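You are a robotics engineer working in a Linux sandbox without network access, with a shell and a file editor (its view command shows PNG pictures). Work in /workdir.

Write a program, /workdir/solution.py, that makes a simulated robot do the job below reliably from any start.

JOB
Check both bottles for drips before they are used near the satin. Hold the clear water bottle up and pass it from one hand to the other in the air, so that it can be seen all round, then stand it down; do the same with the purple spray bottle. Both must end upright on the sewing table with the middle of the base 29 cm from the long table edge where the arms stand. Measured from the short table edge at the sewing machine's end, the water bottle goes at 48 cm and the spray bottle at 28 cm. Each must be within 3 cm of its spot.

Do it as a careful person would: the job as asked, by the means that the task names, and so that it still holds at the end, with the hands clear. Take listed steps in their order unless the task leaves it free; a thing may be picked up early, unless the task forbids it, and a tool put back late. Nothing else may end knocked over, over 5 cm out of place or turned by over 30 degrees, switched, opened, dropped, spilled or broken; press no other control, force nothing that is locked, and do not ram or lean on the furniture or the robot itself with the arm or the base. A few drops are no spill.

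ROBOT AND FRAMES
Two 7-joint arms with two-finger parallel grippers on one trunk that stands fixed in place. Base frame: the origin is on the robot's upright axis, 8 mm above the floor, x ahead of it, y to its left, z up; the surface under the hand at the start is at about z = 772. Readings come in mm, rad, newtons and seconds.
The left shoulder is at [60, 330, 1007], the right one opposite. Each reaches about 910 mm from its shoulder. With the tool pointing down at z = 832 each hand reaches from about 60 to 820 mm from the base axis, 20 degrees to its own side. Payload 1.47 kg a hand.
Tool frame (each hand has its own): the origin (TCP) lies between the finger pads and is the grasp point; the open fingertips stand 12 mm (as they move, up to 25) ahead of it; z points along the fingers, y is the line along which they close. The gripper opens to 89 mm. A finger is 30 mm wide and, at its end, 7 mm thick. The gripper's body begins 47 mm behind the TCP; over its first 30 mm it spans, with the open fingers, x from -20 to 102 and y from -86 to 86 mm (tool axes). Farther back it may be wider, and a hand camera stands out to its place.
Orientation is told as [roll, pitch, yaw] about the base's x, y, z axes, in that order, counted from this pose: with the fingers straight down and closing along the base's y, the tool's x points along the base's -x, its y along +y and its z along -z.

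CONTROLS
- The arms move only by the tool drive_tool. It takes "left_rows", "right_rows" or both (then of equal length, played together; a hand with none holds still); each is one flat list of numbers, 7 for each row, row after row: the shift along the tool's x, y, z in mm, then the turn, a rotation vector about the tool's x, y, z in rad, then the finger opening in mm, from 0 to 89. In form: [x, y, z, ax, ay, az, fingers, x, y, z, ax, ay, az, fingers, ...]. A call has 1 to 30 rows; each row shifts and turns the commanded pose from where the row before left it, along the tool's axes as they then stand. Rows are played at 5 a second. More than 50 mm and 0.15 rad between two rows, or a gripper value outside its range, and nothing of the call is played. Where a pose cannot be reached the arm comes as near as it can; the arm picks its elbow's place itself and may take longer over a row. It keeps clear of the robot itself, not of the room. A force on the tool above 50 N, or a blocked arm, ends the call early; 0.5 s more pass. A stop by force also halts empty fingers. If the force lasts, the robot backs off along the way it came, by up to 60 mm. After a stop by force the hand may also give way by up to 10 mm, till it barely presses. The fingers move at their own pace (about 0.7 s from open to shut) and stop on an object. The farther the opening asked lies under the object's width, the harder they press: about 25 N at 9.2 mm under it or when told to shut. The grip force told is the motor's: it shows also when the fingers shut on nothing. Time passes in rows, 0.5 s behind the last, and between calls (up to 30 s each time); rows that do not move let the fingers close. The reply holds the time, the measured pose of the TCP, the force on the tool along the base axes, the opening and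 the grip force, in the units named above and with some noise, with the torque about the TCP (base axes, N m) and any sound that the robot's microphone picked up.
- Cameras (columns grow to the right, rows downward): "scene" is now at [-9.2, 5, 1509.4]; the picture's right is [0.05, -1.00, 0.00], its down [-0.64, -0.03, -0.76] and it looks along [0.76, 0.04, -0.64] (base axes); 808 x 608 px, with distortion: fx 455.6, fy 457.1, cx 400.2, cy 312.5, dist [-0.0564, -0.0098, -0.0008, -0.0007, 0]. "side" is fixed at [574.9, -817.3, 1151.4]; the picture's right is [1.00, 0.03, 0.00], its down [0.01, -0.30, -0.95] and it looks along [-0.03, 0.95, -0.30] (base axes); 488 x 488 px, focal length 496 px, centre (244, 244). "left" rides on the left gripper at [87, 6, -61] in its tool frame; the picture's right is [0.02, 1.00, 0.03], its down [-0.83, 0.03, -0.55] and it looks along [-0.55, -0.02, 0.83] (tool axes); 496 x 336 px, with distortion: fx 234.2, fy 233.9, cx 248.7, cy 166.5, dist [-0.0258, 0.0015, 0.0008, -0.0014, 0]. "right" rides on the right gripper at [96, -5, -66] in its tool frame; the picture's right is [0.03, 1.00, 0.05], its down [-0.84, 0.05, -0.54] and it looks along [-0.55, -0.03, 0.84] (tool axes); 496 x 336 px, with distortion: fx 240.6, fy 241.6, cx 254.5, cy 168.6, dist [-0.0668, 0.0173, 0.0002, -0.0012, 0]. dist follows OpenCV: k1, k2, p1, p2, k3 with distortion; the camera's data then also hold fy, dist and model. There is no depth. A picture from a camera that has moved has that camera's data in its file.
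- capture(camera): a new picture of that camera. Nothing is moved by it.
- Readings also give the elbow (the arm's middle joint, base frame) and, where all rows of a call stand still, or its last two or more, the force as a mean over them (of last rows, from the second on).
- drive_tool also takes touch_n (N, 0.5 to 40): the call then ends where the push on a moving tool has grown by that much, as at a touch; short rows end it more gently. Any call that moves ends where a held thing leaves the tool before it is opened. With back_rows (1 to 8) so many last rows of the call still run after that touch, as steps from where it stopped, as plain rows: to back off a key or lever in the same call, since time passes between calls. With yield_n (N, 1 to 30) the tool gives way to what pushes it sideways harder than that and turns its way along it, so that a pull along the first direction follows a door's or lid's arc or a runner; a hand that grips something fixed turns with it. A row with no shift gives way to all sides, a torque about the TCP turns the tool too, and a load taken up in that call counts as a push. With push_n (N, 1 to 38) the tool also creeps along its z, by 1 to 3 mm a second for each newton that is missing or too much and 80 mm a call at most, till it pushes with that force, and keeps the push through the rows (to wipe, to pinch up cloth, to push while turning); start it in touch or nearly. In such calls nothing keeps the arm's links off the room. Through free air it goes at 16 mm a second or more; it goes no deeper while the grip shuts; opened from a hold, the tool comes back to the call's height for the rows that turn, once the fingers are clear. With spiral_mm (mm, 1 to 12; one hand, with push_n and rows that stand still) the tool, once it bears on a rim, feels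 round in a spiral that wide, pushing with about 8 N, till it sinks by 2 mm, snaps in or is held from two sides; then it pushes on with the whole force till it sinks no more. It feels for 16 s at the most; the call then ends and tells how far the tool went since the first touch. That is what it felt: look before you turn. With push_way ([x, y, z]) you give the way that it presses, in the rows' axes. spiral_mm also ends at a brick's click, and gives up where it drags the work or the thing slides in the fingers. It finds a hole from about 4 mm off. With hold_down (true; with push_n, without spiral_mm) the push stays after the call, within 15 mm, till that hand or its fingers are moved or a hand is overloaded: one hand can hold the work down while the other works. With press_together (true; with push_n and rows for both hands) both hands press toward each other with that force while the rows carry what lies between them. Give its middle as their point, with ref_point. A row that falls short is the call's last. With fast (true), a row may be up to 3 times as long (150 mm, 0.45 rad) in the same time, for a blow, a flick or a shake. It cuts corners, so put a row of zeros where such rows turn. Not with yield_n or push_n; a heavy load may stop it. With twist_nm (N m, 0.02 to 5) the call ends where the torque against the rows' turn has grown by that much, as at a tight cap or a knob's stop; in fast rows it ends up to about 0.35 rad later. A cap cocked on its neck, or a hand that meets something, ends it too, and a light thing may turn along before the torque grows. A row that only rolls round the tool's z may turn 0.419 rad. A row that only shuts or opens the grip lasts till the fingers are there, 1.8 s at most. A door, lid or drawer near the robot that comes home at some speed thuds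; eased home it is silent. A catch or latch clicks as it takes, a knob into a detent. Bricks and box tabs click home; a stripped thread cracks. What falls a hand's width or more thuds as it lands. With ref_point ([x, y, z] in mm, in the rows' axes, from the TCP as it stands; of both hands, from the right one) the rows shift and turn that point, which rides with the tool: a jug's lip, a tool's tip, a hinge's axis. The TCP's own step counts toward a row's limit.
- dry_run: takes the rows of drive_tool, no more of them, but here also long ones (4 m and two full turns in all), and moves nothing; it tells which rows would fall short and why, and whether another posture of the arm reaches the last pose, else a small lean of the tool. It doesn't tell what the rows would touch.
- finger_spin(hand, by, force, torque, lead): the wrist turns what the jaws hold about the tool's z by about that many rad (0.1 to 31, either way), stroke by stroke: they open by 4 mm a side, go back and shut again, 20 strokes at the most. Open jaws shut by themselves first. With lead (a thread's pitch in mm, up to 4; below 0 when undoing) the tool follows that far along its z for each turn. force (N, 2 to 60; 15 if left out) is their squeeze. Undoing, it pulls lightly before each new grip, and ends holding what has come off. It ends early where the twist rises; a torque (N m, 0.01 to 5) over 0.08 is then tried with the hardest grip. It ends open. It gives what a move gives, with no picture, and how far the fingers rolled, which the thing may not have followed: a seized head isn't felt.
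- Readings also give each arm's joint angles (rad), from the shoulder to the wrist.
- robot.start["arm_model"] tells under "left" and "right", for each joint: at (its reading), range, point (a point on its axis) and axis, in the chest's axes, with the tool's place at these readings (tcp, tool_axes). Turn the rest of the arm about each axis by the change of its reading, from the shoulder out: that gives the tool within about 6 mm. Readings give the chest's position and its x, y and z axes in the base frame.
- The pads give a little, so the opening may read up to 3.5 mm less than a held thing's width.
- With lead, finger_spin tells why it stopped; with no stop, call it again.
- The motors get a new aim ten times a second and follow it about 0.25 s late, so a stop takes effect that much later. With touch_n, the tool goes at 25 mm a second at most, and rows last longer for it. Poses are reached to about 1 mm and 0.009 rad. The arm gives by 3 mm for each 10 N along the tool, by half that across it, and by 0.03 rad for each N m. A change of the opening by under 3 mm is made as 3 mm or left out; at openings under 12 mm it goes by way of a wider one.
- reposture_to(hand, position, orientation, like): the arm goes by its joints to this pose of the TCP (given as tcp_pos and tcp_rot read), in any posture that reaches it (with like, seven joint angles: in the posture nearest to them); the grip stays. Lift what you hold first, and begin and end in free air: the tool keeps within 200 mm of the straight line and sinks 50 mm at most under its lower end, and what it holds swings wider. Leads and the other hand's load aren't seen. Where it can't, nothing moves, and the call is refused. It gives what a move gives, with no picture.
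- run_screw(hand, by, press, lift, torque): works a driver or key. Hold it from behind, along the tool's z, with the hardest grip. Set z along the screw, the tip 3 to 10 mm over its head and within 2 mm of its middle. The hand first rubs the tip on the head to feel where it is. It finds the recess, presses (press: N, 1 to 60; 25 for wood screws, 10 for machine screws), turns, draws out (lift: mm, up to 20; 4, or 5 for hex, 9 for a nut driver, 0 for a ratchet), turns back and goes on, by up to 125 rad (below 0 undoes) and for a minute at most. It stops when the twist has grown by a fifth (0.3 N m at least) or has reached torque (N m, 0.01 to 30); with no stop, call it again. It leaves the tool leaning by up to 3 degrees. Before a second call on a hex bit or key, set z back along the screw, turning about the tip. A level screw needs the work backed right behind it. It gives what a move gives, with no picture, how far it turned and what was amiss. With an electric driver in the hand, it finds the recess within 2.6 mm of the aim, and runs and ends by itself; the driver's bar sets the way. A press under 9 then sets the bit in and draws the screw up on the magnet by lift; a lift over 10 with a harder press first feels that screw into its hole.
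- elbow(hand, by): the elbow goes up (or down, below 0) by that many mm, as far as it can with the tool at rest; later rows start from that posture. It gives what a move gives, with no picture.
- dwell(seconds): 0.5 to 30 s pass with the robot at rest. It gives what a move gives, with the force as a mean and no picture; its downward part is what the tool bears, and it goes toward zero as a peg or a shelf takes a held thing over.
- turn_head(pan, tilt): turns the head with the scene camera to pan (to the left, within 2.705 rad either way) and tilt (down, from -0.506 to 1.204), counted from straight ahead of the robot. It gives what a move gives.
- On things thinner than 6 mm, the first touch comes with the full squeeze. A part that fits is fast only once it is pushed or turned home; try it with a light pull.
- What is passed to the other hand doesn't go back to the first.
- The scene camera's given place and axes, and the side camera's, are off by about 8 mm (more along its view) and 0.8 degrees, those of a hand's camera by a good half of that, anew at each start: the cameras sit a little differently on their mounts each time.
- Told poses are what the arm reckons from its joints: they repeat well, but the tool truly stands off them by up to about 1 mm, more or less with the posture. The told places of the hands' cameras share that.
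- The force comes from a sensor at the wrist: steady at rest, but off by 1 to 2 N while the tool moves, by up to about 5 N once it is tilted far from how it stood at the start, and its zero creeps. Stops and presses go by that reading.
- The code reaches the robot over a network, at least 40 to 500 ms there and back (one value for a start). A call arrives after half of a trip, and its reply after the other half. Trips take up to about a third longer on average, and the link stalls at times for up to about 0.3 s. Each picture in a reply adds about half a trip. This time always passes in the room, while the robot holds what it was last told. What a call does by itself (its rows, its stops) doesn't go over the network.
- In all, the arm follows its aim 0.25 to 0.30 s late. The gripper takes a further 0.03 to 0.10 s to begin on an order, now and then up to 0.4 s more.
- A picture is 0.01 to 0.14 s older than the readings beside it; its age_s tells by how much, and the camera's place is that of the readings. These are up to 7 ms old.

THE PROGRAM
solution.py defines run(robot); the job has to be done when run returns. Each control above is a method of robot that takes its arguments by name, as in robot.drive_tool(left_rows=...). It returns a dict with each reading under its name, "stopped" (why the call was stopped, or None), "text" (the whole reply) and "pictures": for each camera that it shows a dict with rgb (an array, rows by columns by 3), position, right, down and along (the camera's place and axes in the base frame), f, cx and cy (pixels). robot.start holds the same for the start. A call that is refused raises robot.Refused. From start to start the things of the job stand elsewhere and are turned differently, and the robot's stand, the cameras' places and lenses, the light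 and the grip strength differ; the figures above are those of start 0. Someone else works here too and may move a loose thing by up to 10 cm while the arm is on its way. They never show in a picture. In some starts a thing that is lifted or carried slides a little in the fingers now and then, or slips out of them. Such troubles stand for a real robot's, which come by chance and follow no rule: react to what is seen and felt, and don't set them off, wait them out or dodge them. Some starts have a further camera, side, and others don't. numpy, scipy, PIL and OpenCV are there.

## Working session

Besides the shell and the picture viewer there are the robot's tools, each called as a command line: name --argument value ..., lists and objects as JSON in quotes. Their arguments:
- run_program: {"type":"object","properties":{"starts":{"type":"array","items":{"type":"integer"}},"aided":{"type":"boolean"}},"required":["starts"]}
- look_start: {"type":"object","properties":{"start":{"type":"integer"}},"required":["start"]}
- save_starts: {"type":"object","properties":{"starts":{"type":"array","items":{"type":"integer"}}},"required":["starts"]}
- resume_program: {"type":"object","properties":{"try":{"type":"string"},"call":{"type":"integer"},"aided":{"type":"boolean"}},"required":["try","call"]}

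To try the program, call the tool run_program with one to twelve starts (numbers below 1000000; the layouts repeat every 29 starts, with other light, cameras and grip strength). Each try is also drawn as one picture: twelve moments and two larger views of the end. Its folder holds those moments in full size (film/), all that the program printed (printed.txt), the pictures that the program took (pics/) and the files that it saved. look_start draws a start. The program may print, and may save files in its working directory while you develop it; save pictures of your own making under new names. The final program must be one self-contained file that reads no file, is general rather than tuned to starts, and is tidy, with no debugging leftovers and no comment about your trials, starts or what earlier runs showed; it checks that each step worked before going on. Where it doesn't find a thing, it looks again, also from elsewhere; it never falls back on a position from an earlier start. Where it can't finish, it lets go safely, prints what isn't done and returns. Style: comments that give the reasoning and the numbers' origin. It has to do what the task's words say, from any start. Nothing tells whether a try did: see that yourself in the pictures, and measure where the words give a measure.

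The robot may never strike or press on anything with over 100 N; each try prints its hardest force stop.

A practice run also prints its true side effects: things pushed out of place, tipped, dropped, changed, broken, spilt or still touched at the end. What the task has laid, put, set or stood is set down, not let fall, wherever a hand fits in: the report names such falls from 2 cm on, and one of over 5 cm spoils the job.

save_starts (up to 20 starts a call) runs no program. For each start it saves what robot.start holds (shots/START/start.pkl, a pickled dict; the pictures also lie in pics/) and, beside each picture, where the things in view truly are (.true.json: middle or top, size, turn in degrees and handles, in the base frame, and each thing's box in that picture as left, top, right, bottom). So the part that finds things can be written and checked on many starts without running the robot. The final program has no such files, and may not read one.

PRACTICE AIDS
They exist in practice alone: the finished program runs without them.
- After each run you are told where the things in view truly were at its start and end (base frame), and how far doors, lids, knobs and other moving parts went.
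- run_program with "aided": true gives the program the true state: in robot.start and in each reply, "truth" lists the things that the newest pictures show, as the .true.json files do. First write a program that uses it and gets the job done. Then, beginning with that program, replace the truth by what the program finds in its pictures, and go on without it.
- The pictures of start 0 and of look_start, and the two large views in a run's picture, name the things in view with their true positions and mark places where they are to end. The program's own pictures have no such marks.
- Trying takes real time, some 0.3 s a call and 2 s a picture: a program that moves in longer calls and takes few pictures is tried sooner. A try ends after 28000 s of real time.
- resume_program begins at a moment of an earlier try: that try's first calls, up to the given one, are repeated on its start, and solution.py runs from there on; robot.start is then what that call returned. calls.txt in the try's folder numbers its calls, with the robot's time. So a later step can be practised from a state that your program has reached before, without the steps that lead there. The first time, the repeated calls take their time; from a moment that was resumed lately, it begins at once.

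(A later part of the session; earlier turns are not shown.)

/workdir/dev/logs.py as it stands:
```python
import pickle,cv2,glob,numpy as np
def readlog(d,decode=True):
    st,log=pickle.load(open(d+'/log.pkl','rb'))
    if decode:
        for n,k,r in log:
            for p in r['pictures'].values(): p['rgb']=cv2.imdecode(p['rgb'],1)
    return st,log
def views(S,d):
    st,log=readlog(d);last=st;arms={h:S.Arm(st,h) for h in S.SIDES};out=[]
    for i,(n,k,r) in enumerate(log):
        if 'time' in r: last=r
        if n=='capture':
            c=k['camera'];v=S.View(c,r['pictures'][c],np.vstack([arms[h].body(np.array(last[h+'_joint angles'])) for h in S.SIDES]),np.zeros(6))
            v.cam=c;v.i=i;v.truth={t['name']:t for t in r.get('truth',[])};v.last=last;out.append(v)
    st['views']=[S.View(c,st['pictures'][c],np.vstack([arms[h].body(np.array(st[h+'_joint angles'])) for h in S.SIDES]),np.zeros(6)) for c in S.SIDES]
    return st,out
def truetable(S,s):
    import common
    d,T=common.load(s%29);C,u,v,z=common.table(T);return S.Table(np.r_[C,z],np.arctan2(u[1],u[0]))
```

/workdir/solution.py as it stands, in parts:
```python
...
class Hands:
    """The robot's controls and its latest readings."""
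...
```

View /workdir/runs/015_start2015/film.png

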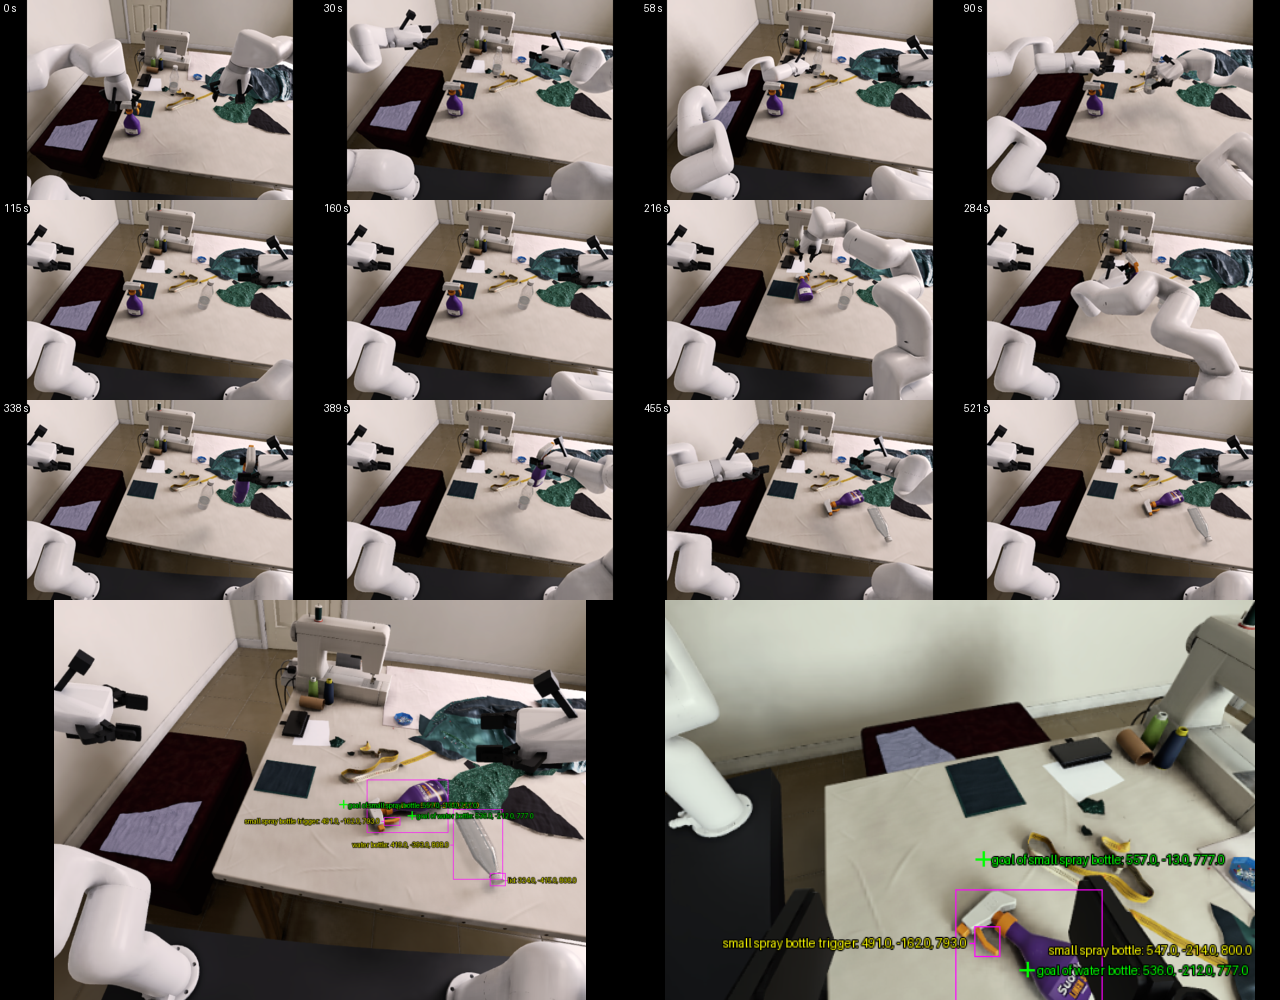

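```bash
cd /workdir/runs/015_start2015; ls . film; ls pics | wc -l; cut -c1-170 calls.txt | sed -n '60,270p'
```

```text
.:
calls.txt
film
film.png
pics
printed.txt
solution.py

film:
00_0s.png
01_30s.png
02_58s.png
03_90s.png
04_115s.png
05_160s.png
06_216s.png
07_284s.png
08_338s.png
09_389s.png
10_455s.png
11_521s.png
184
60 95.0 s drive_tool
61 95.1 s capture
62 95.4 s capture
63 95.6 s capture
64 96.9 s dwell
65 98.0 s drive_tool
66 101.0 s drive_tool
67 103.9 s drive_tool
68 105.6 s drive_tool
69 108.6 s drive_tool
70 111.3 s drive_tool
71 113.2 s reposture_to
72 114.9 s reposture_to
73 115.0 s capture
74 115.2 s capture
75 115.5 s capture
76 126.7 s reposture_to
77 128.3 s reposture_to
78 130.0 s reposture_to
79 131.7 s reposture_to
80 131.8 s capture
81 132.0 s capture
82 132.2 s capture
83 137.6 s drive_tool
84 137.8 s capture
85 138.0 s capture
86 138.2 s capture
87 143.2 s drive_tool
88 145.1 s drive_tool
89 146.8 s drive_tool
90 148.1 s dwell
91 150.0 s drive_tool
92 152.2 s drive_tool
93 154.7 s drive_tool
94 156.6 s reposture_to
95 158.2 s reposture_to
96 159.8 s reposture_to
97 159.9 s capture
98 160.2 s capture
99 160.4 s capture
100 168.8 s reposture_to
101 170.5 s reposture_to
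102 170.6 s capture
103 170.9 s capture
104 171.1 s capture
105 176.2 s drive_tool
106 176.3 s capture
107 176.5 s capture
108 176.7 s capture
109 181.7 s drive_tool
110 183.6 s drive_tool
111 185.5 s drive_tool
112 188.0 s drive_tool
113 189.4 s dwell
114 191.2 s drive_tool
115 193.5 s drive_tool
116 195.2 s drive_tool
117 196.9 s reposture_to
118 198.9 s reposture_to
119 200.5 s reposture_to
120 200.6 s capture
121 200.8 s capture
122 201.0 s capture
123 208.9 s reposture_to
124 210.8 s reposture_to
125 213.3 s reposture_to
126 215.8 s drive_tool
127 215.9 s capture
128 216.1 s capture
129 216.3 s capture
130 224.0 s drive_tool
131 224.1 s capture
132 224.3 s capture
133 224.6 s capture
134 231.2 s drive_tool
135 232.9 s drive_tool
136 234.8 s drive_tool
137 236.1 s dwell
138 237.8 s drive_tool
139 240.1 s drive_tool
140 241.7 s drive_tool
141 243.4 s reposture_to
142 245.1 s reposture_to
143 246.9 s reposture_to
144 247.0 s capture
145 247.2 s capture
146 247.4 s capture
147 254.5 s reposture_to
148 256.4 s reposture_to
149 258.1 s reposture_to
150 259.8 s drive_tool
151 259.9 s capture
152 260.2 s capture
153 260.4 s capture
154 267.4 s drive_tool
155 267.5 s capture
156 267.7 s capture
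157 267.9 s capture
158 275.1 s drive_tool
159 276.5 s drive_tool
160 278.6 s drive_tool
161 284.4 s drive_tool
162 284.6 s capture
163 284.9 s capture
164 285.1 s capture
165 286.6 s dwell
166 287.7 s drive_tool
167 290.6 s drive_tool
168 293.5 s drive_tool
169 295.0 s drive_tool
170 297.3 s drive_tool
171 299.3 s drive_tool
172 301.1 s reposture_to
173 302.9 s reposture_to
174 304.6 s reposture_to
175 306.4 s reposture_to
176 306.6 s capture
177 306.8 s capture
178 307.0 s capture
179 314.2 s reposture_to
180 315.9 s reposture_to
181 317.7 s reposture_to
182 317.8 s capture
183 318.0 s capture
184 329.1 s reposture_to
185 331.0 s reposture_to
186 332.6 s reposture_to
187 337.7 s dwell
188 337.8 s capture
189 338.1 s capture
190 338.3 s capture
191 346.4 s reposture_to
192 348.2 s reposture_to
193 349.7 s reposture_to
194 351.1 s reposture_to
195 351.2 s capture
196 351.7 s capture
197 358.2 s reposture_to
198 359.9 s reposture_to
199 361.7 s reposture_to
200 363.2 s reposture_to
201 368.0 s dwell
202 368.2 s capture
203 368.5 s capture
204 368.7 s capture
205 375.9 s reposture_to
206 377.6 s reposture_to
207 379.1 s reposture_to
208 380.9 s reposture_to
209 381.0 s capture
210 381.2 s capture
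211 387.0 s reposture_to
212 388.7 s reposture_to
213 390.1 s reposture_to
214 391.5 s reposture_to
215 396.6 s reposture_to
216 398.2 s reposture_to
217 399.9 s reposture_to
218 401.5 s reposture_to
219 403.0 s drive_tool
220 403.1 s capture
221 403.4 s capture
222 403.6 s capture
223 408.9 s dwell
224 411.1 s drive_tool
225 413.4 s drive_tool
226 415.3 s drive_tool
227 417.0 s reposture_to
228 418.6 s reposture_to
229 418.7 s capture
230 418.9 s capture
231 419.1 s capture
232 434.7 s reposture_to
233 436.4 s reposture_to
234 438.2 s reposture_to
235 438.3 s capture
236 438.5 s capture
237 455.2 s reposture_to
238 456.8 s reposture_to
239 458.6 s reposture_to
240 460.2 s reposture_to
241 461.8 s reposture_to
242 463.4 s reposture_to
243 464.9 s reposture_to
244 466.4 s reposture_to
245 466.6 s capture
246 466.8 s capture
247 483.2 s reposture_to
248 486.2 s drive_tool
249 487.8 s reposture_to
250 492.0 s drive_tool
251 497.7 s drive_tool
252 499.6 s reposture_to
253 499.8 s capture
254 500.0 s capture
255 514.9 s reposture_to
256 516.5 s reposture_to
257 518.1 s reposture_to
258 520.0 s reposture_to
259 521.2 s reposture_to
```

```bash
cd /workdir/runs/015_start2015; ls pics | grep png | tr '\n' ' '; cat ../../dev/sheet.py; cat ../../dev/rd.py
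```

```text
000_left.png 000_right.png 000_scene.png 000_side.png 011_scene.png 012_left.png 013_right.png 015_left.png 019_right.png 025_left.png 026_right.png 031_scene.png 032_left.png 033_right.png 041_scene.png 042_left.png 043_right.png 046_scene.png 047_left.png 048_right.png 060_scene.png 061_left.png 062_right.png 075_scene.png 076_left.png 077_right.png 090_scene.png 091_left.png 092_right.png 098_scene.png 099_left.png 100_right.png 102_scene.png 103_left.png 104_right.png 117_scene.png 118_left.png 119_right.png 123_scene.png 124_left.png 125_right.png 127_scene.png 128_left.png 129_right.png 143_scene.png 144_left.png 145_right.png 151_scene.png 152_left.png 153_right.png 155_scene.png 156_left.png 157_right.png 169_scene.png 170_left.png 171_right.png 176_scene.png 177_left.png 178_right.png 180_scene.png 181_left.png 182_right.png 188_scene.png 189_left.png 190_right.png 203_scene.png 204_left.png 205_right.png 209_left.png 210_right.png 216_scene.png 217_left.png 218_right.png 223_left.png 224_right.png 231_scene.png 232_left.png 233_right.png 238_left.png 239_right.png 250_scene.png 251_left.png 252_right.png 259_scene.png 260_left.png 261_right.png 265_left.png 266_right.png 276_left.png 277_right.png 288_left.png 289_right.png import sys,cv2,numpy as np
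def sheet(files,cols,out,scale=1):
    ims=[cv2.imread(f) for f in files]
    ims=[cv2.resize(i,None,fx=scale,fy=scale,interpolation=cv2.INTER_AREA if scale<1 else cv2.INTER_CUBIC) for i in ims]
    h=max(i.shape[0] for i in ims);w=max(i.shape[1] for i in ims)
    rows=(len(ims)+cols-1)//cols
    S=np.zeros((rows*h,cols*w,3),np.uint8)
    for k,(i,f) in enumerate(zip(ims,files)):
        i=i.copy();cv2.putText(i,f.replace('pics/','')[-30:],(3,12),0,0.4,(0,255,0),1)
        S[k//cols*h:k//cols*h+i.shape[0],k%cols*w:k%cols*w+i.shape[1]]=i
    cv2.imwrite(out,S)
if __name__=='__main__':
    sheet(sys.argv[4:],int(sys.argv[2]),sys.argv[1],float(sys.argv[3]))
from logs import *;import sys
st,log=readlog('../runs/'+sys.argv[1],False);h=sys.argv[2]
for i in range(int(sys.argv[3]),min(len(log),int(sys.argv[4]))+1):
    n,k,r=log[i-1]
    if 'time' in r: print(i,n,r['time'],*[r[f'{h}_{x}'] for x in('tcp_pos','force','ft_torque','finger_gap','grasp_force')],(r['stopped'] or '')[:60])
```

```bash
cd /workdir/runs/015_start2015/pics; python ../../../dev/sheet.py /tmp/s.png 3 0.8 182_right.png 189_left.png 190_right.png 204_left.png 205_right.png 217_left.png 209_left.png 223_left.png 218_right.png; python - <<'E'
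import cv2,numpy as np
a=cv2.imread('203_scene.png')[100:400,520:808];b=cv2.imread('189_left.png');c=cv2.imread('209_left.png')
cv2.imwrite('/tmp/t.png',np.hstack([cv2.resize(a,(645,672),interpolation=cv2.INTER_CUBIC),cv2.resize(b,None,fx=2,fy=2,interpolation=cv2.INTER_CUBIC)]))
E
```

```text
(no output)
```

View /tmp/s.png

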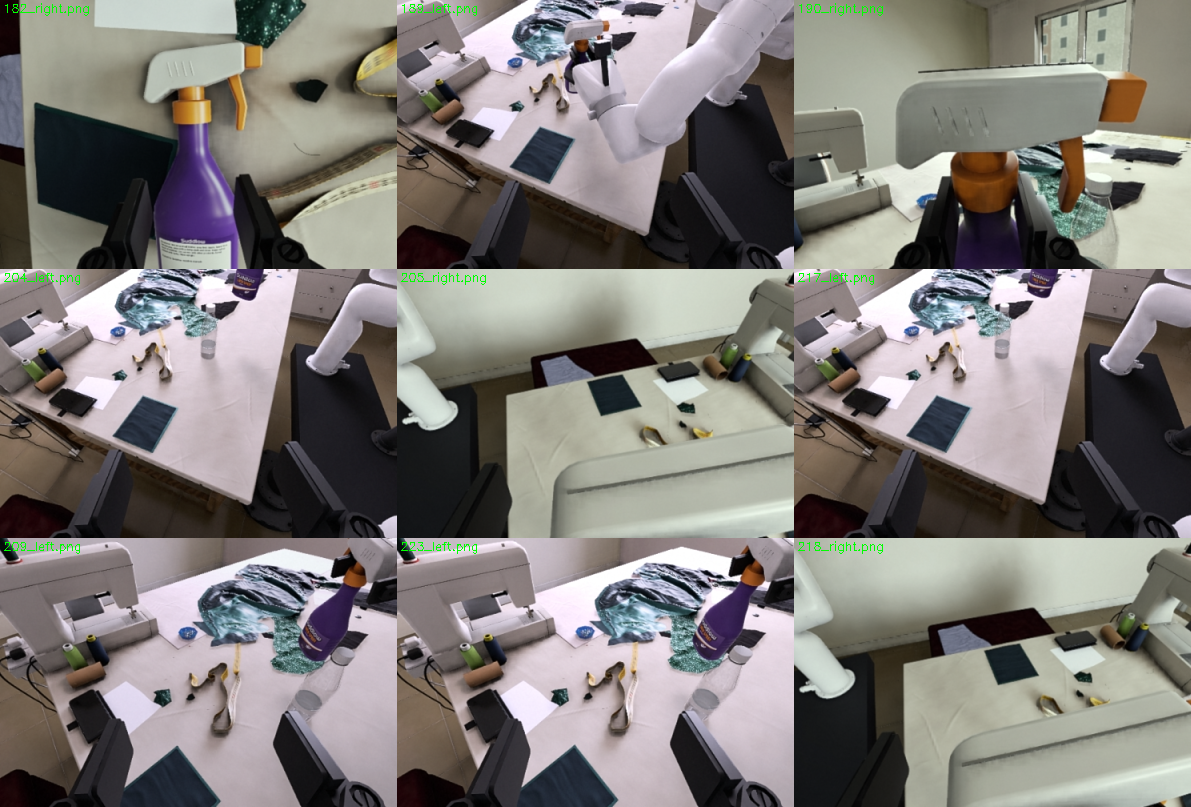

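View /tmp/t.png

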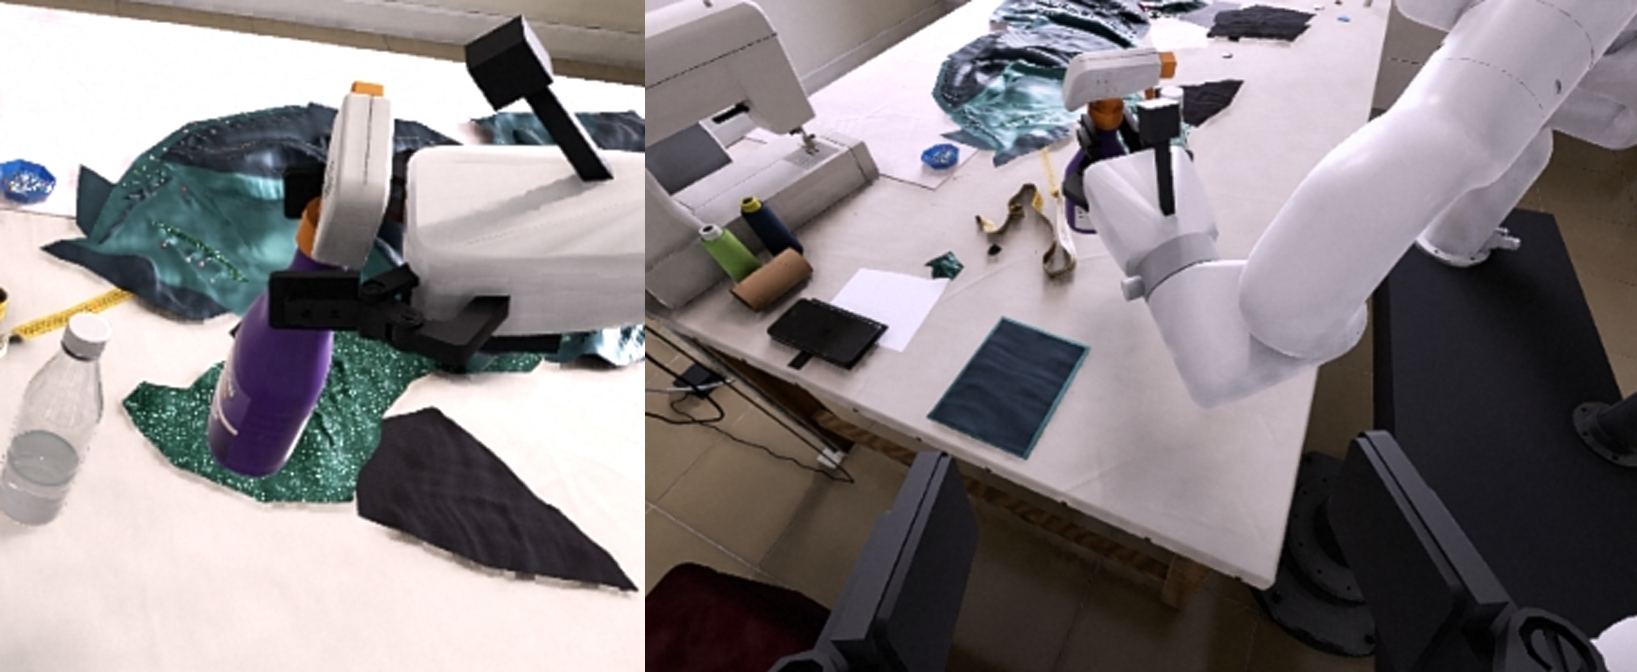

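```bash
cd /workdir; cat src/*.py > solution.py; cat >> solution.py <<'E'


def run(robot):
    np.set_printoptions(precision=1, suppress=True, linewidth=200)
    h = Hands(robot) if 'arm_model' in robot.start else None
    def show(n, r):
        print(n, r['time'], *[r['right_' + x] for x in ('tcp_pos', 'tcp_rot', 'force', 'ft_torque', 'finger_gap', 'grasp_force')], r.get('stopped'))
    show('start', robot.start)
    def pics():
        for c in ('scene', 'right', 'side'):
            try: robot.capture(camera=c)
            except robot.Refused: pass
    pics()
    show('open', robot.drive_tool(right_rows=[0, 0, 0, 0, 0, 0, 48.] * 3)); pics()
    for k in range(3):
        show('back', robot.drive_tool(right_rows=[0, 0, -15, 0, 0, 0, 48.] * 2)); pics()
E
```

```text
(no output)
```

resume_program --try "015_start2015" --call 168

```text
start 2015: the program ran to its end; ended at 301 s after 19 calls; force stops 0; side effects: linen spray tipped; linen spray is still touched; linen spray trigger is still touched; picture: runs/016_start2015/film.png
truly, at the start (base frame, mm): water bottle middle [816.0, -54.0, 878.0], turned 84.0 degrees; table behind the tape measure top [561.0, -114.0, 777.0], turned 84.0 degrees; small spray bottle middle [458.0, 160.0, 893.0], turned 84.0 degrees; small spray bottle trigger middle [454.0, 129.0, 964.0], turned to -0.0 degrees (shut 0.0, open 20.0); upper satin facing middle [641.0, 159.0, 778.0], its own corners [[697.0, 72.0, 778.0], [712.0, 233.0, 778.0], [586.0, 247.0, 778.0], [569.0, 86.0, 778.0]], 100% lying open; lower satin facing middle [641.0, 158.0, 777.0], its own corners [[701.0, 66.0, 777.0], [719.0, 235.0, 777.0], [580.0, 249.0, 777.0], [563.0, 80.0, 777.0]], 100% lying open; tape measure middle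 [750.0, -180.0, 782.0], its own corners [[919.0, -449.0, 780.0], [831.0, -100.0, 777.0], [829.0, -100.0, 796.0], [906.0, -463.0, 778.0]], 79% lying open; lid middle [816.0, -54.0, 975.0], turned 84.0 degrees
truly, at the end (base frame, mm): water bottle middle [537.0, -209.0, 878.0], turned 52.0 degrees; table behind the tape measure top [561.0, -114.0, 777.0], turned 84.0 degrees; small spray bottle middle [496.0, 46.0, 875.0], turned 46.0 degrees; small spray bottle trigger middle [437.0, 56.0, 923.0], turned to -0.0 degrees (shut 0.0, open 20.0); lower satin facing middle [641.0, 158.0, 777.0], its own corners [[701.0, 66.0, 777.0], [719.0, 235.0, 777.0], [580.0, 249.0, 777.0], [563.0, 80.0, 777.0]], 100% lying open; upper satin facing middle [641.0, 159.0, 778.0], its own corners [[697.0, 72.0, 778.0], [712.0, 233.0, 778.0], [586.0, 247.0, 778.0], [569.0, 86.0, 778.0]], 100% lying open; lid middle [537.0, -209.0, 975.0], turned 52.0 degrees; dark trimming middle [771.0, -49.0, 778.0], its own corners [[777.0, -61.0, 778.0], [774.0, -33.0, 778.0], [762.0, -43.0, 777.0], [760.0, -55.0, 778.0]], 100% lying open; glitter trimming middle [827.0, 2.0, 779.0], its own corners [[835.0, -27.0, 777.0], [859.0, 11.0, 777.0], [804.0, 25.0, 778.0], [800.0, -4.0, 777.0]], 100% lying open; tape measure middle [754.0, -186.0, 783.0], its own corners [[919.0, -449.0, 780.0], [830.0, -102.0, 777.0], [828.0, -101.0, 796.0], [906.0, -463.0, 778.0]], 78% lying open; white paper slip middle [879.0, 95.0, 777.0], its own corners [[955.0, 42.0, 777.0], [953.0, 155.0, 777.0], [803.0, 160.0, 777.0], [809.0, 25.0, 780.0]], 100% lying open; phone wallet case middle [916.0, 173.0, 779.0], turned 85.0 degrees
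truly, parts that move: small spray bottle trigger turns from 0 (shut) to 20 (open) degrees: -0 at the start, -0 to -0 on the way, -0 at the end; presser foot lever turns from 0 (shut) to 50 (open) degrees: 0 at the start, 0 to 0 on the way, 0 at the end
start 293.5 [551.4, -1.2, 930.9] [3.134, 1.305, -0.882] [0.4, 1.1, -4.6] [0.04, -0.05, -0.05] 33.7 26.0 stopped in row 12 (right hand): the force on the tool changed by as much as was asked; the commanded pose now lies on the row's line, as far along as the tool got
open 295.7 [551.2, -0.8, 931.0] [3.137, 1.305, -0.88] [-1.0, 1.7, -0.8] [-0.09, -0.08, -0.04] 48.4 0.1 None
back 297.3 [532.5, 21.3, 922.5] [3.12, 1.3, -0.897] [-0.4, -0.1, -2.4] [-0.27, -0.07, -0.14] 48.8 1.2 None
back 299.0 [514.0, 42.9, 915.1] [3.121, 1.299, -0.899] [-0.2, -0.4, -2.7] [-0.33, -0.07, -0.16] 48.8 1.0 None
back 300.7 [494.8, 65.4, 908.1] [3.126, 1.298, -0.892] [-0.2, -0.3, -2.7] [-0.32, -0.1, -0.14] 48.8 1.8 None
```

```bash
cd /workdir/runs/016_start2015/pics; ls *.png | tr '\n' ' '; python ../../../dev/sheet.py /tmp/s.png 5 0.66 $(ls *_right.png | tail -5) $(ls *_side.png | tail -5)
```

```text
200_scene.png 201_right.png 202_side.png 204_scene.png 205_right.png 206_side.png 208_scene.png 209_right.png 210_side.png 212_scene.png 213_right.png 214_side.png 216_scene.png 217_right.png 218_side.png 
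```

View /tmp/s.png

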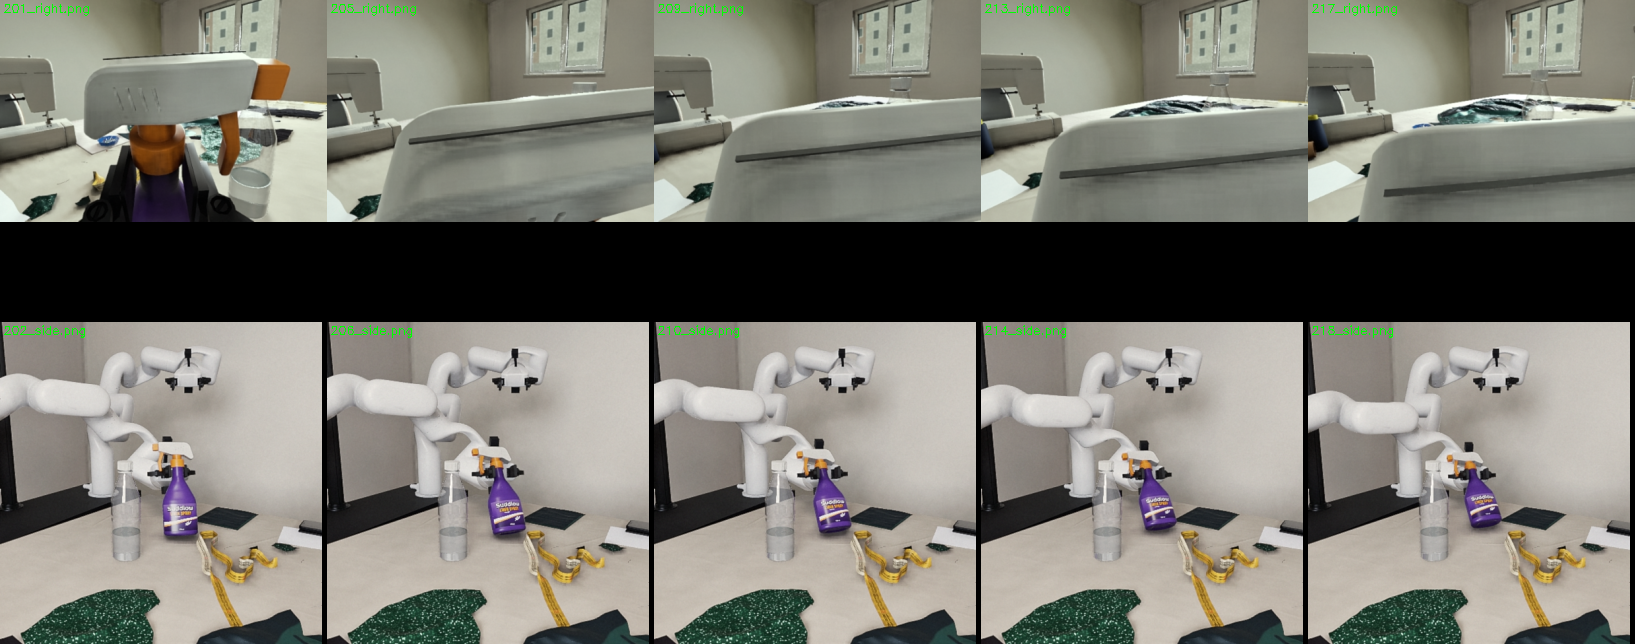

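```bash
cd /workdir; grep -n -B3 -A1 dwell runs/015_start2021/calls.txt | cut -d- -f2- | cut -d: -f2 | tr '\n' ';'; echo; grep -B2 dwell runs/015_start2013/calls.txt | tr '\n' ';'; echo; for d in runs/01[1-4]_*; do grep -H "left the tool" $d/out.txt | grep '\[' | cut -c1-110; done; cat dev/logs.py; cat runs/015_start2015/pics/190_right.json
```

```text
47 82.4 s capture;48 82.7 s capture;49 82.9 s capture;50 84.3 s dwell;51 86.4 s drive_tool;-;60 101.4 s capture;61 101.7 s capture;62 102.0 s capture;63 103.3 s dwell;64 104.5 s drive_tool;-;85 146.1 s drive_tool;86 148.0 s drive_tool;87 149.8 s drive_tool;88 151.1 s dwell;89 153.0 s drive_tool;-;115 206.1 s capture;116 206.4 s capture;117 206.7 s capture;118 208.2 s dwell;119 209.3 s drive_tool;-;143 253.8 s drive_tool;144 255.7 s drive_tool;145 257.3 s drive_tool;146 258.7 s dwell;147 260.6 s drive_tool;-;164 290.6 s drive_tool;165 292.5 s drive_tool;166 294.0 s drive_tool;167 295.4 s dwell;168 297.3 s drive_tool;-;192 339.7 s capture;193 340.0 s capture;194 340.3 s capture;195 342.0 s dwell;196 344.3 s drive_tool;-;204 358.2 s capture;205 358.5 s capture;206 358.8 s capture;207 360.5 s dwell;208 361.6 s drive_tool;
48 89.4 s capture;49 89.9 s capture;50 91.6 s dwell;--;61 113.0 s capture;62 113.6 s capture;63 115.3 s dwell;--;93 175.8 s capture;94 176.4 s capture;95 178.4 s dwell;--;105 198.9 s capture;106 199.5 s capture;107 201.5 s dwell;108 203.1 s drive_tool;109 204.7 s dwell;--;133 252.7 s drive_tool;134 254.8 s drive_tool;135 256.4 s dwell;--;165 318.0 s capture;166 318.7 s capture;167 320.6 s dwell;
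runs/011_start26/out.txt:   [104 drive_tool t=200.3] heard: thud | stopped in row 6 (right hand): the held thi
runs/011_start534/out.txt:   [82 drive_tool t=125.2] stopped in row 5 (right hand): the held thing left the to
runs/011_start736/out.txt:   [80 drive_tool t=126.8] heard: thud | stopped in row 6 (right hand): the held thi
runs/011_start736/out.txt:   [105 drive_tool t=175.4] stopped in row 5 (right hand): the held thing left the t
runs/011_start736/out.txt:   [130 drive_tool t=221.3] stopped in row 6 (right hand): the held thing left the t
runs/011_start736/out.txt:   [156 drive_tool t=271.7] stopped in row 17 (right hand): the held thing left the 
runs/011_start736/out.txt:   [178 drive_tool t=315.3] stopped in row 20 (right hand): the held thing left the 
runs/011_start736/out.txt:   [201 drive_tool t=358.4] stopped in row 21 (right hand): the held thing left the 
runs/011_start736/out.txt:   [225 drive_tool t=403.1] stopped in row 5 (right hand): the held thing left the t
runs/012_start736/out.txt:   [14 drive_tool t=135.1] heard: thud | stopped in row 2 (right hand): the held thi
runs/014_start1046/out.txt:   [84 drive_tool t=148.6] stopped in row 6 (right hand): the held thing left the t
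runs/014_start1046/out.txt:   [125 drive_tool t=216.4] stopped in row 2 (left hand): the held thing left the t
runs/014_start1047/out.txt:   [91 reposture_to t=167.4] heard: thud | stopped (right hand): the held thing lef
runs/014_start1047/out.txt:   [116 drive_tool t=218.2] stopped in row 6 (right hand): the held thing left the 
runs/014_start1053/out.txt:   [83 drive_tool t=141.0] heard: thud | stopped in row 9 (right hand): the held th
runs/014_start1053/out.txt:   [140 drive_tool t=248.1] stopped in row 5 (right hand): the held thing left the 
import pickle,cv2,glob,numpy as np
def readlog(d,decode=True):
    st,log=pickle.load(open(d+'/log.pkl','rb'))
    if decode:
        for n,k,r in log:
            for p in r['pictures'].values(): p['rgb']=cv2.imdecode(p['rgb'],1)
    return st,log
def views(S,d):
    st,log=readlog(d);last=st;arms={h:S.Arm(st,h) for h in S.SIDES};out=[]
    for i,(n,k,r) in enumerate(log):
        if 'time' in r: last=r
        if n=='capture':
            c=k['camera'];v=S.View(c,r['pictures'][c],np.vstack([arms[h].body(np.array(last[h+'_joint angles'])) for h in S.SIDES]),np.zeros(6))
            v.cam=c;v.i=i;v.truth={t['name']:t for t in r.get('truth',[])};v.last=last;out.append(v)
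    st['views']=[S.View(c,st['pictures'][c],np.vstack([arms[h].body(np.array(st[h+'_joint angles'])) for h in S.SIDES]),np.zeros(6)) for c in S.SIDES]
    return st,out
def truetable(S,s):
    import common
    d,T=common.load(s%29);C,u,v,z=common.table(T);return S.Table(np.r_[C,z],np.arctan2(u[1],u[0]))
{"position": [493.9, 63.1, 1098.8], "right": [-0.7867, -0.616, -0.0393], "down": [-0.1048, 0.1959, -0.9751], "along": [0.6083, -0.763, -0.2187], "f": 257.0, "cx": 245.9, "cy": 171.8, "fy": 256.3, "dist": [-0.0359, 0.0049, 0.0012, -0.0001, 0], "model": "radial", "age_s": 0.108}
```

```bash
cd /workdir; cat > solution.py <<'E'
def run(robot):
    def show(n, r):
        print(n, r['time'], *[r['right_' + x] for x in ('tcp_pos', 'tcp_rot', 'force', 'ft_torque', 'finger_gap', 'grasp_force')], r.get('stopped'), [l for l in r['text'].split('\n') if 'heard' in l])
    show('start', robot.start)
    def pics():
        r = robot.capture(camera='right')
        r = robot.capture(camera='left')
        print('   ', [(t['name'][-7:], t.get('middle')) for t in r.get('truth', []) if 'spray' in t['name']])
    pics()
    import numpy as np
    from scipy.spatial.transform import Rotation
    R = Rotation.from_euler('xyz', robot.start['right_tcp_rot']).as_matrix() @ np.diag([-1., 1, -1])
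    for d in (5, 5, 10, 10, 20, 20, 30):
        show('lift', robot.drive_tool(right_rows=[*map(float, R[2] * d / 2), 0, 0, 0, 10.] * 2)); pics()
E
```

```text
(no output)
```

resume_program --try "015_start2021" --call 86 --aided true

```text
start 2021: the program ran to its end; ended at 161 s after 23 calls; force stops 0; side effects: linen spray tipped; picture: runs/017_start2021/film.png
truly, at the start (base frame, mm): water bottle middle [818.0, -84.0, 885.0], turned 89.0 degrees; table behind the tape measure top [569.0, -164.0, 783.0], turned 89.0 degrees; small spray bottle middle [512.0, 134.0, 892.0], turned 89.0 degrees; small spray bottle trigger middle [511.0, 104.0, 957.0], turned to -0.0 degrees (shut 0.0, open 20.0); upper satin facing middle [627.0, 115.0, 784.0], its own corners [[689.0, 32.0, 784.0], [692.0, 194.0, 784.0], [565.0, 197.0, 784.0], [561.0, 36.0, 784.0]], 100% lying open; lower satin facing middle [627.0, 113.0, 784.0], its own corners [[695.0, 26.0, 784.0], [698.0, 197.0, 784.0], [559.0, 200.0, 784.0], [555.0, 30.0, 784.0]], 100% lying open; lid middle [818.0, -84.0, 982.0], turned 89.0 degrees; tape measure middle [763.0, -214.0, 789.0], its own corners [[952.0, -469.0, 787.0], [837.0, -129.0, 784.0], [835.0, -128.0, 803.0], [941.0, -484.0, 785.0]], 79% lying open; dark trimming middle [773.0, -82.0, 784.0], its own corners [[780.0, -94.0, 784.0], [775.0, -67.0, 784.0], [764.0, -78.0, 784.0], [763.0, -90.0, 784.0]], 100% lying open
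truly, at the end (base frame, mm): water bottle middle [555.0, -260.0, 885.0], turned 2.0 degrees; table behind the tape measure top [569.0, -164.0, 783.0], turned 89.0 degrees; small spray bottle middle [660.0, 199.0, 802.0], turned -171.0 degrees; lower satin facing middle [627.0, 113.0, 784.0], its own corners [[695.0, 26.0, 784.0], [698.0, 197.0, 784.0], [559.0, 200.0, 784.0], [555.0, 30.0, 784.0]], 100% lying open; upper satin facing middle [635.0, 110.0, 784.0], its own corners [[704.0, 33.0, 784.0], [693.0, 194.0, 784.0], [566.0, 186.0, 784.0], [576.0, 25.0, 784.0]], 100% lying open; small spray bottle trigger middle [679.0, 267.0, 790.0], turned to -0.0 degrees (shut 0.0, open 20.0)
truly, parts that move: small spray bottle trigger turns from 0 (shut) to 20 (open) degrees: -0 at the start, -0 to -0 on the way, -0 at the end; handwheel turns from 0 (shut) to 360 (open) degrees: 0 at the start, 0 to 0 on the way, 0 at the end; presser foot lever turns from 0 (shut) to 50 (open) degrees: 0 at the start, 0 to 0 on the way, 0 at the end
start 148.0 [513.9, 144.4, 1090.3] [-0.002, 0.438, -1.585] [0.0, 0.0, -4.7] [0.0, 0.02, -0.01] 23.2 28.0 None []
    [(' bottle', None), ('trigger', None)]
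lift 150.2 [514.3, 145.0, 1095.0] [-0.002, 0.438, -1.585] [0.2, 0.1, -4.7] [-0.01, 0.03, -0.01] 23.2 27.6 None []
    [(' bottle', None), ('trigger', None)]
lift 151.8 [513.9, 144.3, 1099.8] [-0.002, 0.438, -1.585] [0.0, 0.0, -4.7] [-0.02, 0.04, -0.01] 23.2 27.9 None []
    [(' bottle', None), ('trigger', None)]
lift 153.4 [514.1, 145.4, 1110.7] [-0.002, 0.438, -1.585] [0.1, 0.2, -4.6] [-0.03, 0.02, -0.02] 23.2 27.5 None []
    [(' bottle', None), ('trigger', None)]
lift 155.2 [514.1, 144.5, 1119.6] [-0.002, 0.438, -1.585] [0.1, 0.1, -4.8] [-0.02, 0.03, -0.01] 23.2 28.0 None []
    [(' bottle', None), ('trigger', None)]
lift 156.8 [514.0, 144.3, 1140.3] [0.0, 0.438, -1.585] [0.0, 0.0, -0.3] [0.0, 0.02, -0.02] 10.4 0.1 stopped in row 2 (right hand): the held thing left the tool; the commanded pose is now the measured one ['heard: thud']
    [(' bottle', None), ('trigger', None)]
lift 158.5 [513.4, 143.7, 1160.2] [0.0, 0.438, -1.585] [-0.1, 0.2, 0.3] [-0.05, 0.01, -0.03] 10.4 0.1 None []
    [(' bottle', None), ('trigger', None)]
lift 160.1 [514.1, 144.2, 1189.5] [-0.002, 0.438, -1.585] [-0.2, 0.3, -0.3] [-0.03, 0.0, -0.03] 10.4 0.0 None []
    [(' bottle', None)]
```

```bash
cd /workdir; for s in 2021 2013 2015; do awk '{printf "%s", ($4=="drive_tool"?"d":$4=="capture"?"c":$4=="dwell"?"[W"$1"]":"r")} END{print ""}' runs/015_start$s/calls.txt; done; cd dev; for x in "011_start534 right 79 83" "014_start1046 right 81 85" "014_start1047 right 113 117" "014_start1053 right 137 141" "011_start26 right 100 105" "011_start736 right 76 81"; do echo $x; python rd.py $x; done
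```

```text
rddrrrrcccrrcrcrrrrccrrrcccrrrrrcccdcccddddrrrccc[W50]ddddrrrrdccc[W63]ddddddrrcccrrcccdcccdddd[W88]dddrrrcccrrrrrdcccdcccddddccc[W118]ddddddrrrrcccrrrrcccdcccddd[W146]dddrrcccrrcccdcccddd[W167]dddrrcccrrcccdcccddddrrrccc[W195]ddddrrrdccc[W207]ddddddrrccc
rddrrrrcccrrcrrcrrrrccrrrrcccrrrrcccdcccddddrrccc[W50]ddddrrrrdccc[W63]ddddddrrrcccrrcccdcccddddrrrccc[W95]ddddrrrdccc[W107]d[W109]dddddrrcccrrrrrcccdcccddd[W135]dddrrrrrcccrrrrrcccdcccdddddccc[W167]ddddddrrccc
rddrrrrrcccrcrrcrrrrccrrrcccrrrrrcccdcccddddrrrrccc[W52]ddddrrrdccc[W64]ddddddrrcccrrrrcccdcccddd[W90]dddrrrcccrrcccdcccdddd[W113]dddrrrcccrrrdcccdcccddd[W137]dddrrrcccrrrdcccdcccddddccc[W165]ddddddrrrrcccrrrccrrr[W187]cccrrrrccrrrr[W201]cccrrrrccrrrrrrrrdccc[W223]dddrrcccrrrccrrrrrrrrccrdrddrccrrrrr
011_start534 right 79 83
80 drive_tool 121.6 [422.4, 145.9, 988.5] [-0.2, 0.0, 0.0] [0.0, -0.04, -0.01] 88.8 0.1 
81 drive_tool 123.4 [422.2, 145.7, 989.4] [-0.9, -0.2, 1.9] [0.06, -0.02, -0.01] 22.8 27.4 
82 drive_tool 125.2 [422.1, 145.9, 1073.5] [-0.4, 0.1, 0.1] [-0.03, -0.05, -0.02] 9.6 0.1 stopped in row 5 (right hand): the held thing left the tool;
83 dwell 126.5 [422.2, 145.9, 1073.3] [-0.3, 0.1, 0.2] [-0.03, -0.04, -0.01] 9.6 0.0 
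014_start1046 right 81 85
82 drive_tool 144.9 [501.0, 44.7, 1000.3] [0.3, 0.4, 0.3] [-0.07, 0.05, 0.02] 88.8 0.1 
83 drive_tool 146.9 [500.8, 44.7, 1000.5] [0.1, 0.3, 0.1] [-0.06, 0.07, 0.03] 25.5 27.5 
84 drive_tool 148.6 [501.0, 45.9, 1096.2] [0.3, -0.3, 0.2] [0.04, 0.05, 0.02] 9.2 0.0 stopped in row 6 (right hand): the held thing left the tool;
85 dwell 150.0 [501.1, 45.9, 1096.2] [0.6, 0.1, 0.2] [-0.03, 0.09, 0.04] 9.2 0.0 
014_start1047 right 113 117
114 drive_tool 214.4 [465.8, 133.5, 981.3] [-0.3, 0.1, 0.1] [-0.02, -0.05, -0.01] 88.5 0.1 
115 drive_tool 216.4 [465.8, 133.6, 981.7] [-0.4, 0.7, 0.2] [-0.06, -0.06, 0.01] 23.4 21.9 
116 drive_tool 218.2 [466.0, 133.3, 1073.8] [-0.1, 0.2, -0.3] [-0.01, -0.01, 0.01] 10.1 0.0 stopped in row 6 (right hand): the held thing left the tool;
117 dwell 219.7 [466.0, 133.3, 1073.7] [-0.1, 0.4, -0.1] [-0.03, -0.01, 0.01] 10.1 0.0 
014_start1053 right 137 141
138 drive_tool 244.6 [571.5, 68.6, 989.2] [0.9, 0.0, 0.6] [-0.01, 0.15, -0.01] 88.8 0.0 
139 drive_tool 246.4 [571.3, 68.8, 989.3] [0.7, 0.5, 0.5] [0.09, 0.15, 0.01] 22.3 28.1 
140 drive_tool 248.1 [573.7, 69.1, 1071.7] [1.0, -0.3, 0.6] [0.04, 0.15, 0.03] 10.3 0.0 stopped in row 5 (right hand): the held thing left the tool;
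141 dwell 249.3 [573.7, 68.9, 1071.5] [1.1, -0.2, 0.6] [0.03, 0.16, 0.03] 10.3 0.1 
011_start26 right 100 105
100 reposture_to 192.1 [470.5, 222.1, 1020.2] [-0.2, -0.6, 0.3] [-0.02, 0.1, 0.17] 49.3 27.9 
101 reposture_to 194.1 [470.5, 222.2, 1020.1] [-0.2, -0.4, 0.3] [-0.02, 0.1, 0.15] 49.3 28.0 
102 reposture_to 196.0 [470.5, 222.2, 1020.1] [-0.2, -0.6, 0.2] [-0.02, 0.1, 0.18] 49.3 28.2 
103 reposture_to 197.9 [470.5, 222.2, 1020.1] [-0.3, -0.4, 0.2] [-0.03, 0.09, 0.15] 49.3 27.9 
104 drive_tool 200.3 [508.6, 146.9, 977.9] [-0.6, 0.9, 0.9] [0.31, 0.03, 0.25] 23.7 27.6 stopped in row 6 (right hand): the held thing left the tool;
105 dwell 202.1 [508.6, 147.3, 977.9] [-0.7, 0.9, 0.9] [0.28, -0.02, 0.24] 23.7 27.8 
011_start736 right 76 81
77 drive_tool 121.1 [412.9, 75.2, 987.0] [0.1, 0.3, 0.0] [-0.04, 0.02, 0.01] 88.3 0.1 
78 drive_tool 123.0 [414.1, 74.8, 989.7] [0.9, 0.1, 3.1] [-0.03, 0.05, 0.03] 24.7 28.1 
79 drive_tool 125.0 [411.9, 74.4, 1084.5] [0.3, 0.2, -5.8] [-0.01, 0.05, 0.01] 24.5 27.8 
80 drive_tool 126.8 [478.2, 63.1, 1147.0] [0.1, 0.2, -0.3] [-0.02, 0.01, 0.01] 10.1 0.1 stopped in row 6 (right hand): the held thing left the tool;
81 dwell 128.2 [478.2, 63.1, 1147.0] [0.2, 0.1, -0.3] [-0.01, 0.03, 0.01] 10.1 0.1 
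```

```bash
cd /workdir; cat > solution.py <<'E'
def run(robot):
    def show(n, r):
        print(n, r['time'], *[r['right_' + x] for x in ('tcp_pos', 'force', 'ft_torque', 'finger_gap', 'grasp_force')], (r.get('stopped') or '')[:60], [l for l in r['text'].split('\n') if 'heard' in l])
    show('start', robot.start)
    def pics():
        r = robot.capture(camera='left')
        print('   ', [[v for k, v in t.items() if 'mid' in k or 'pos' in k or 'cent' in k] for t in r.get('truth', []) if t['name'] == 'small spray bottle'])
    pics()
    import numpy as np
    from scipy.spatial.transform import Rotation
    R = Rotation.from_euler('xyz', robot.start['right_tcp_rot']).as_matrix() @ np.diag([-1., 1, -1])
    for d in (5, 5, 10, 10, 10, 10, 20, 30):
        r = robot.drive_tool(right_rows=[*map(float, R[2] * d / 2), 0, 0, 0, 10.] * 2); show('lift', r); pics()
        if r['stopped']: break
E
```

```text
(no output)
```

resume_program --try "015_start2021" --call 144 --aided true

```text
start 2021: the program ran to its end; ended at 268 s after 17 calls; force stops 0; side effects: linen spray tipped; linen spray was dropped, not set down; picture: runs/018_start2021/film.png
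truly, at the start (base frame, mm): water bottle middle [818.0, -84.0, 885.0], turned 89.0 degrees; table behind the tape measure top [569.0, -164.0, 783.0], turned 89.0 degrees; small spray bottle middle [512.0, 134.0, 892.0], turned 89.0 degrees; small spray bottle trigger middle [511.0, 104.0, 957.0], turned to -0.0 degrees (shut 0.0, open 20.0); upper satin facing middle [627.0, 115.0, 784.0], its own corners [[689.0, 32.0, 784.0], [692.0, 194.0, 784.0], [565.0, 197.0, 784.0], [561.0, 36.0, 784.0]], 100% lying open; lower satin facing middle [627.0, 113.0, 784.0], its own corners [[695.0, 26.0, 784.0], [698.0, 197.0, 784.0], [559.0, 200.0, 784.0], [555.0, 30.0, 784.0]], 100% lying open; lid middle [818.0, -84.0, 982.0], turned 89.0 degrees; tape measure middle [763.0, -214.0, 789.0], its own corners [[952.0, -469.0, 787.0], [837.0, -129.0, 784.0], [835.0, -128.0, 803.0], [941.0, -484.0, 785.0]], 79% lying open; dark trimming middle [773.0, -82.0, 784.0], its own corners [[780.0, -94.0, 784.0], [775.0, -67.0, 784.0], [764.0, -78.0, 784.0], [763.0, -90.0, 784.0]], 100% lying open
truly, at the end (base frame, mm): water bottle middle [555.0, -260.0, 885.0], turned 2.0 degrees; table behind the tape measure top [569.0, -164.0, 783.0], turned 89.0 degrees; small spray bottle middle [376.0, 22.0, 805.0], turned 79.0 degrees; lid middle [555.0, -260.0, 982.0], turned 2.0 degrees; dark trimming middle [773.0, -82.0, 784.0], its own corners [[780.0, -94.0, 784.0], [775.0, -67.0, 784.0], [764.0, -78.0, 784.0], [763.0, -90.0, 784.0]], 100% lying open; tape measure middle [765.0, -211.0, 789.0], its own corners [[952.0, -469.0, 787.0], [837.0, -129.0, 784.0], [835.0, -128.0, 803.0], [941.0, -484.0, 785.0]], 80% lying open; lower satin facing middle [627.0, 113.0, 784.0], its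 own corners [[695.0, 26.0, 784.0], [698.0, 197.0, 784.0], [559.0, 200.0, 784.0], [555.0, 30.0, 784.0]], 100% lying open; upper satin facing middle [627.0, 115.0, 784.0], its own corners [[689.0, 32.0, 784.0], [692.0, 194.0, 784.0], [565.0, 197.0, 784.0], [561.0, 36.0, 784.0]], 100% lying open; glitter trimming middle [825.0, -27.0, 785.0], its own corners [[835.0, -55.0, 784.0], [856.0, -16.0, 784.0], [800.0, -6.0, 784.0], [798.0, -35.0, 784.0]], 100% lying open; small spray bottle trigger middle [306.0, 6.0, 798.0], turned to -0.0 degrees (shut 0.0, open 20.0)
truly, parts that move: small spray bottle trigger turns from 0 (shut) to 20 (open) degrees: -0 at the start, -0 to -0 on the way, -0 at the end
start 256.0 [584.0, -102.7, 989.9] [0.0, 0.2, 0.2] [-0.03, 0.04, -0.02] 10.0 0.0  []
    [[[376.0, 22.0, 805.0]]]
lift 257.7 [583.4, -102.7, 994.5] [0.1, 0.1, 0.0] [-0.03, 0.05, -0.02] 10.0 0.0  []
    [[[376.0, 22.0, 805.0]]]
lift 259.1 [583.6, -102.6, 1000.0] [-0.1, 0.3, 0.1] [-0.06, 0.02, -0.04] 10.0 0.1  []
    [[[376.0, 22.0, 805.0]]]
lift 260.5 [583.9, -103.0, 1009.7] [-0.2, 0.2, 0.2] [-0.04, 0.02, -0.04] 10.0 0.1  []
    [[[376.0, 22.0, 805.0]]]
lift 261.9 [583.9, -102.3, 1019.8] [0.1, 0.3, 0.0] [-0.05, 0.05, -0.03] 10.0 0.1  []
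    [[[376.0, 22.0, 805.0]]]
lift 263.2 [583.9, -102.3, 1029.7] [0.1, 0.2, 0.1] [-0.04, 0.05, -0.03] 10.0 0.1  []
    [[[376.0, 22.0, 805.0]]]
lift 264.6 [584.0, -102.1, 1039.1] [0.0, 0.1, 0.2] [-0.03, 0.05, -0.02] 10.0 0.0  []
    [[[376.0, 22.0, 805.0]]]
lift 266.0 [583.8, -103.0, 1059.5] [0.0, 0.2, 0.0] [-0.04, 0.03, -0.03] 10.0 0.0  []
    [[[376.0, 22.0, 805.0]]]
lift 267.4 [583.7, -103.0, 1089.5] [0.2, -0.1, 0.2] [0.0, 0.08, 0.0] 10.0 0.0  []
    [[[376.0, 22.0, 805.0]]]
```

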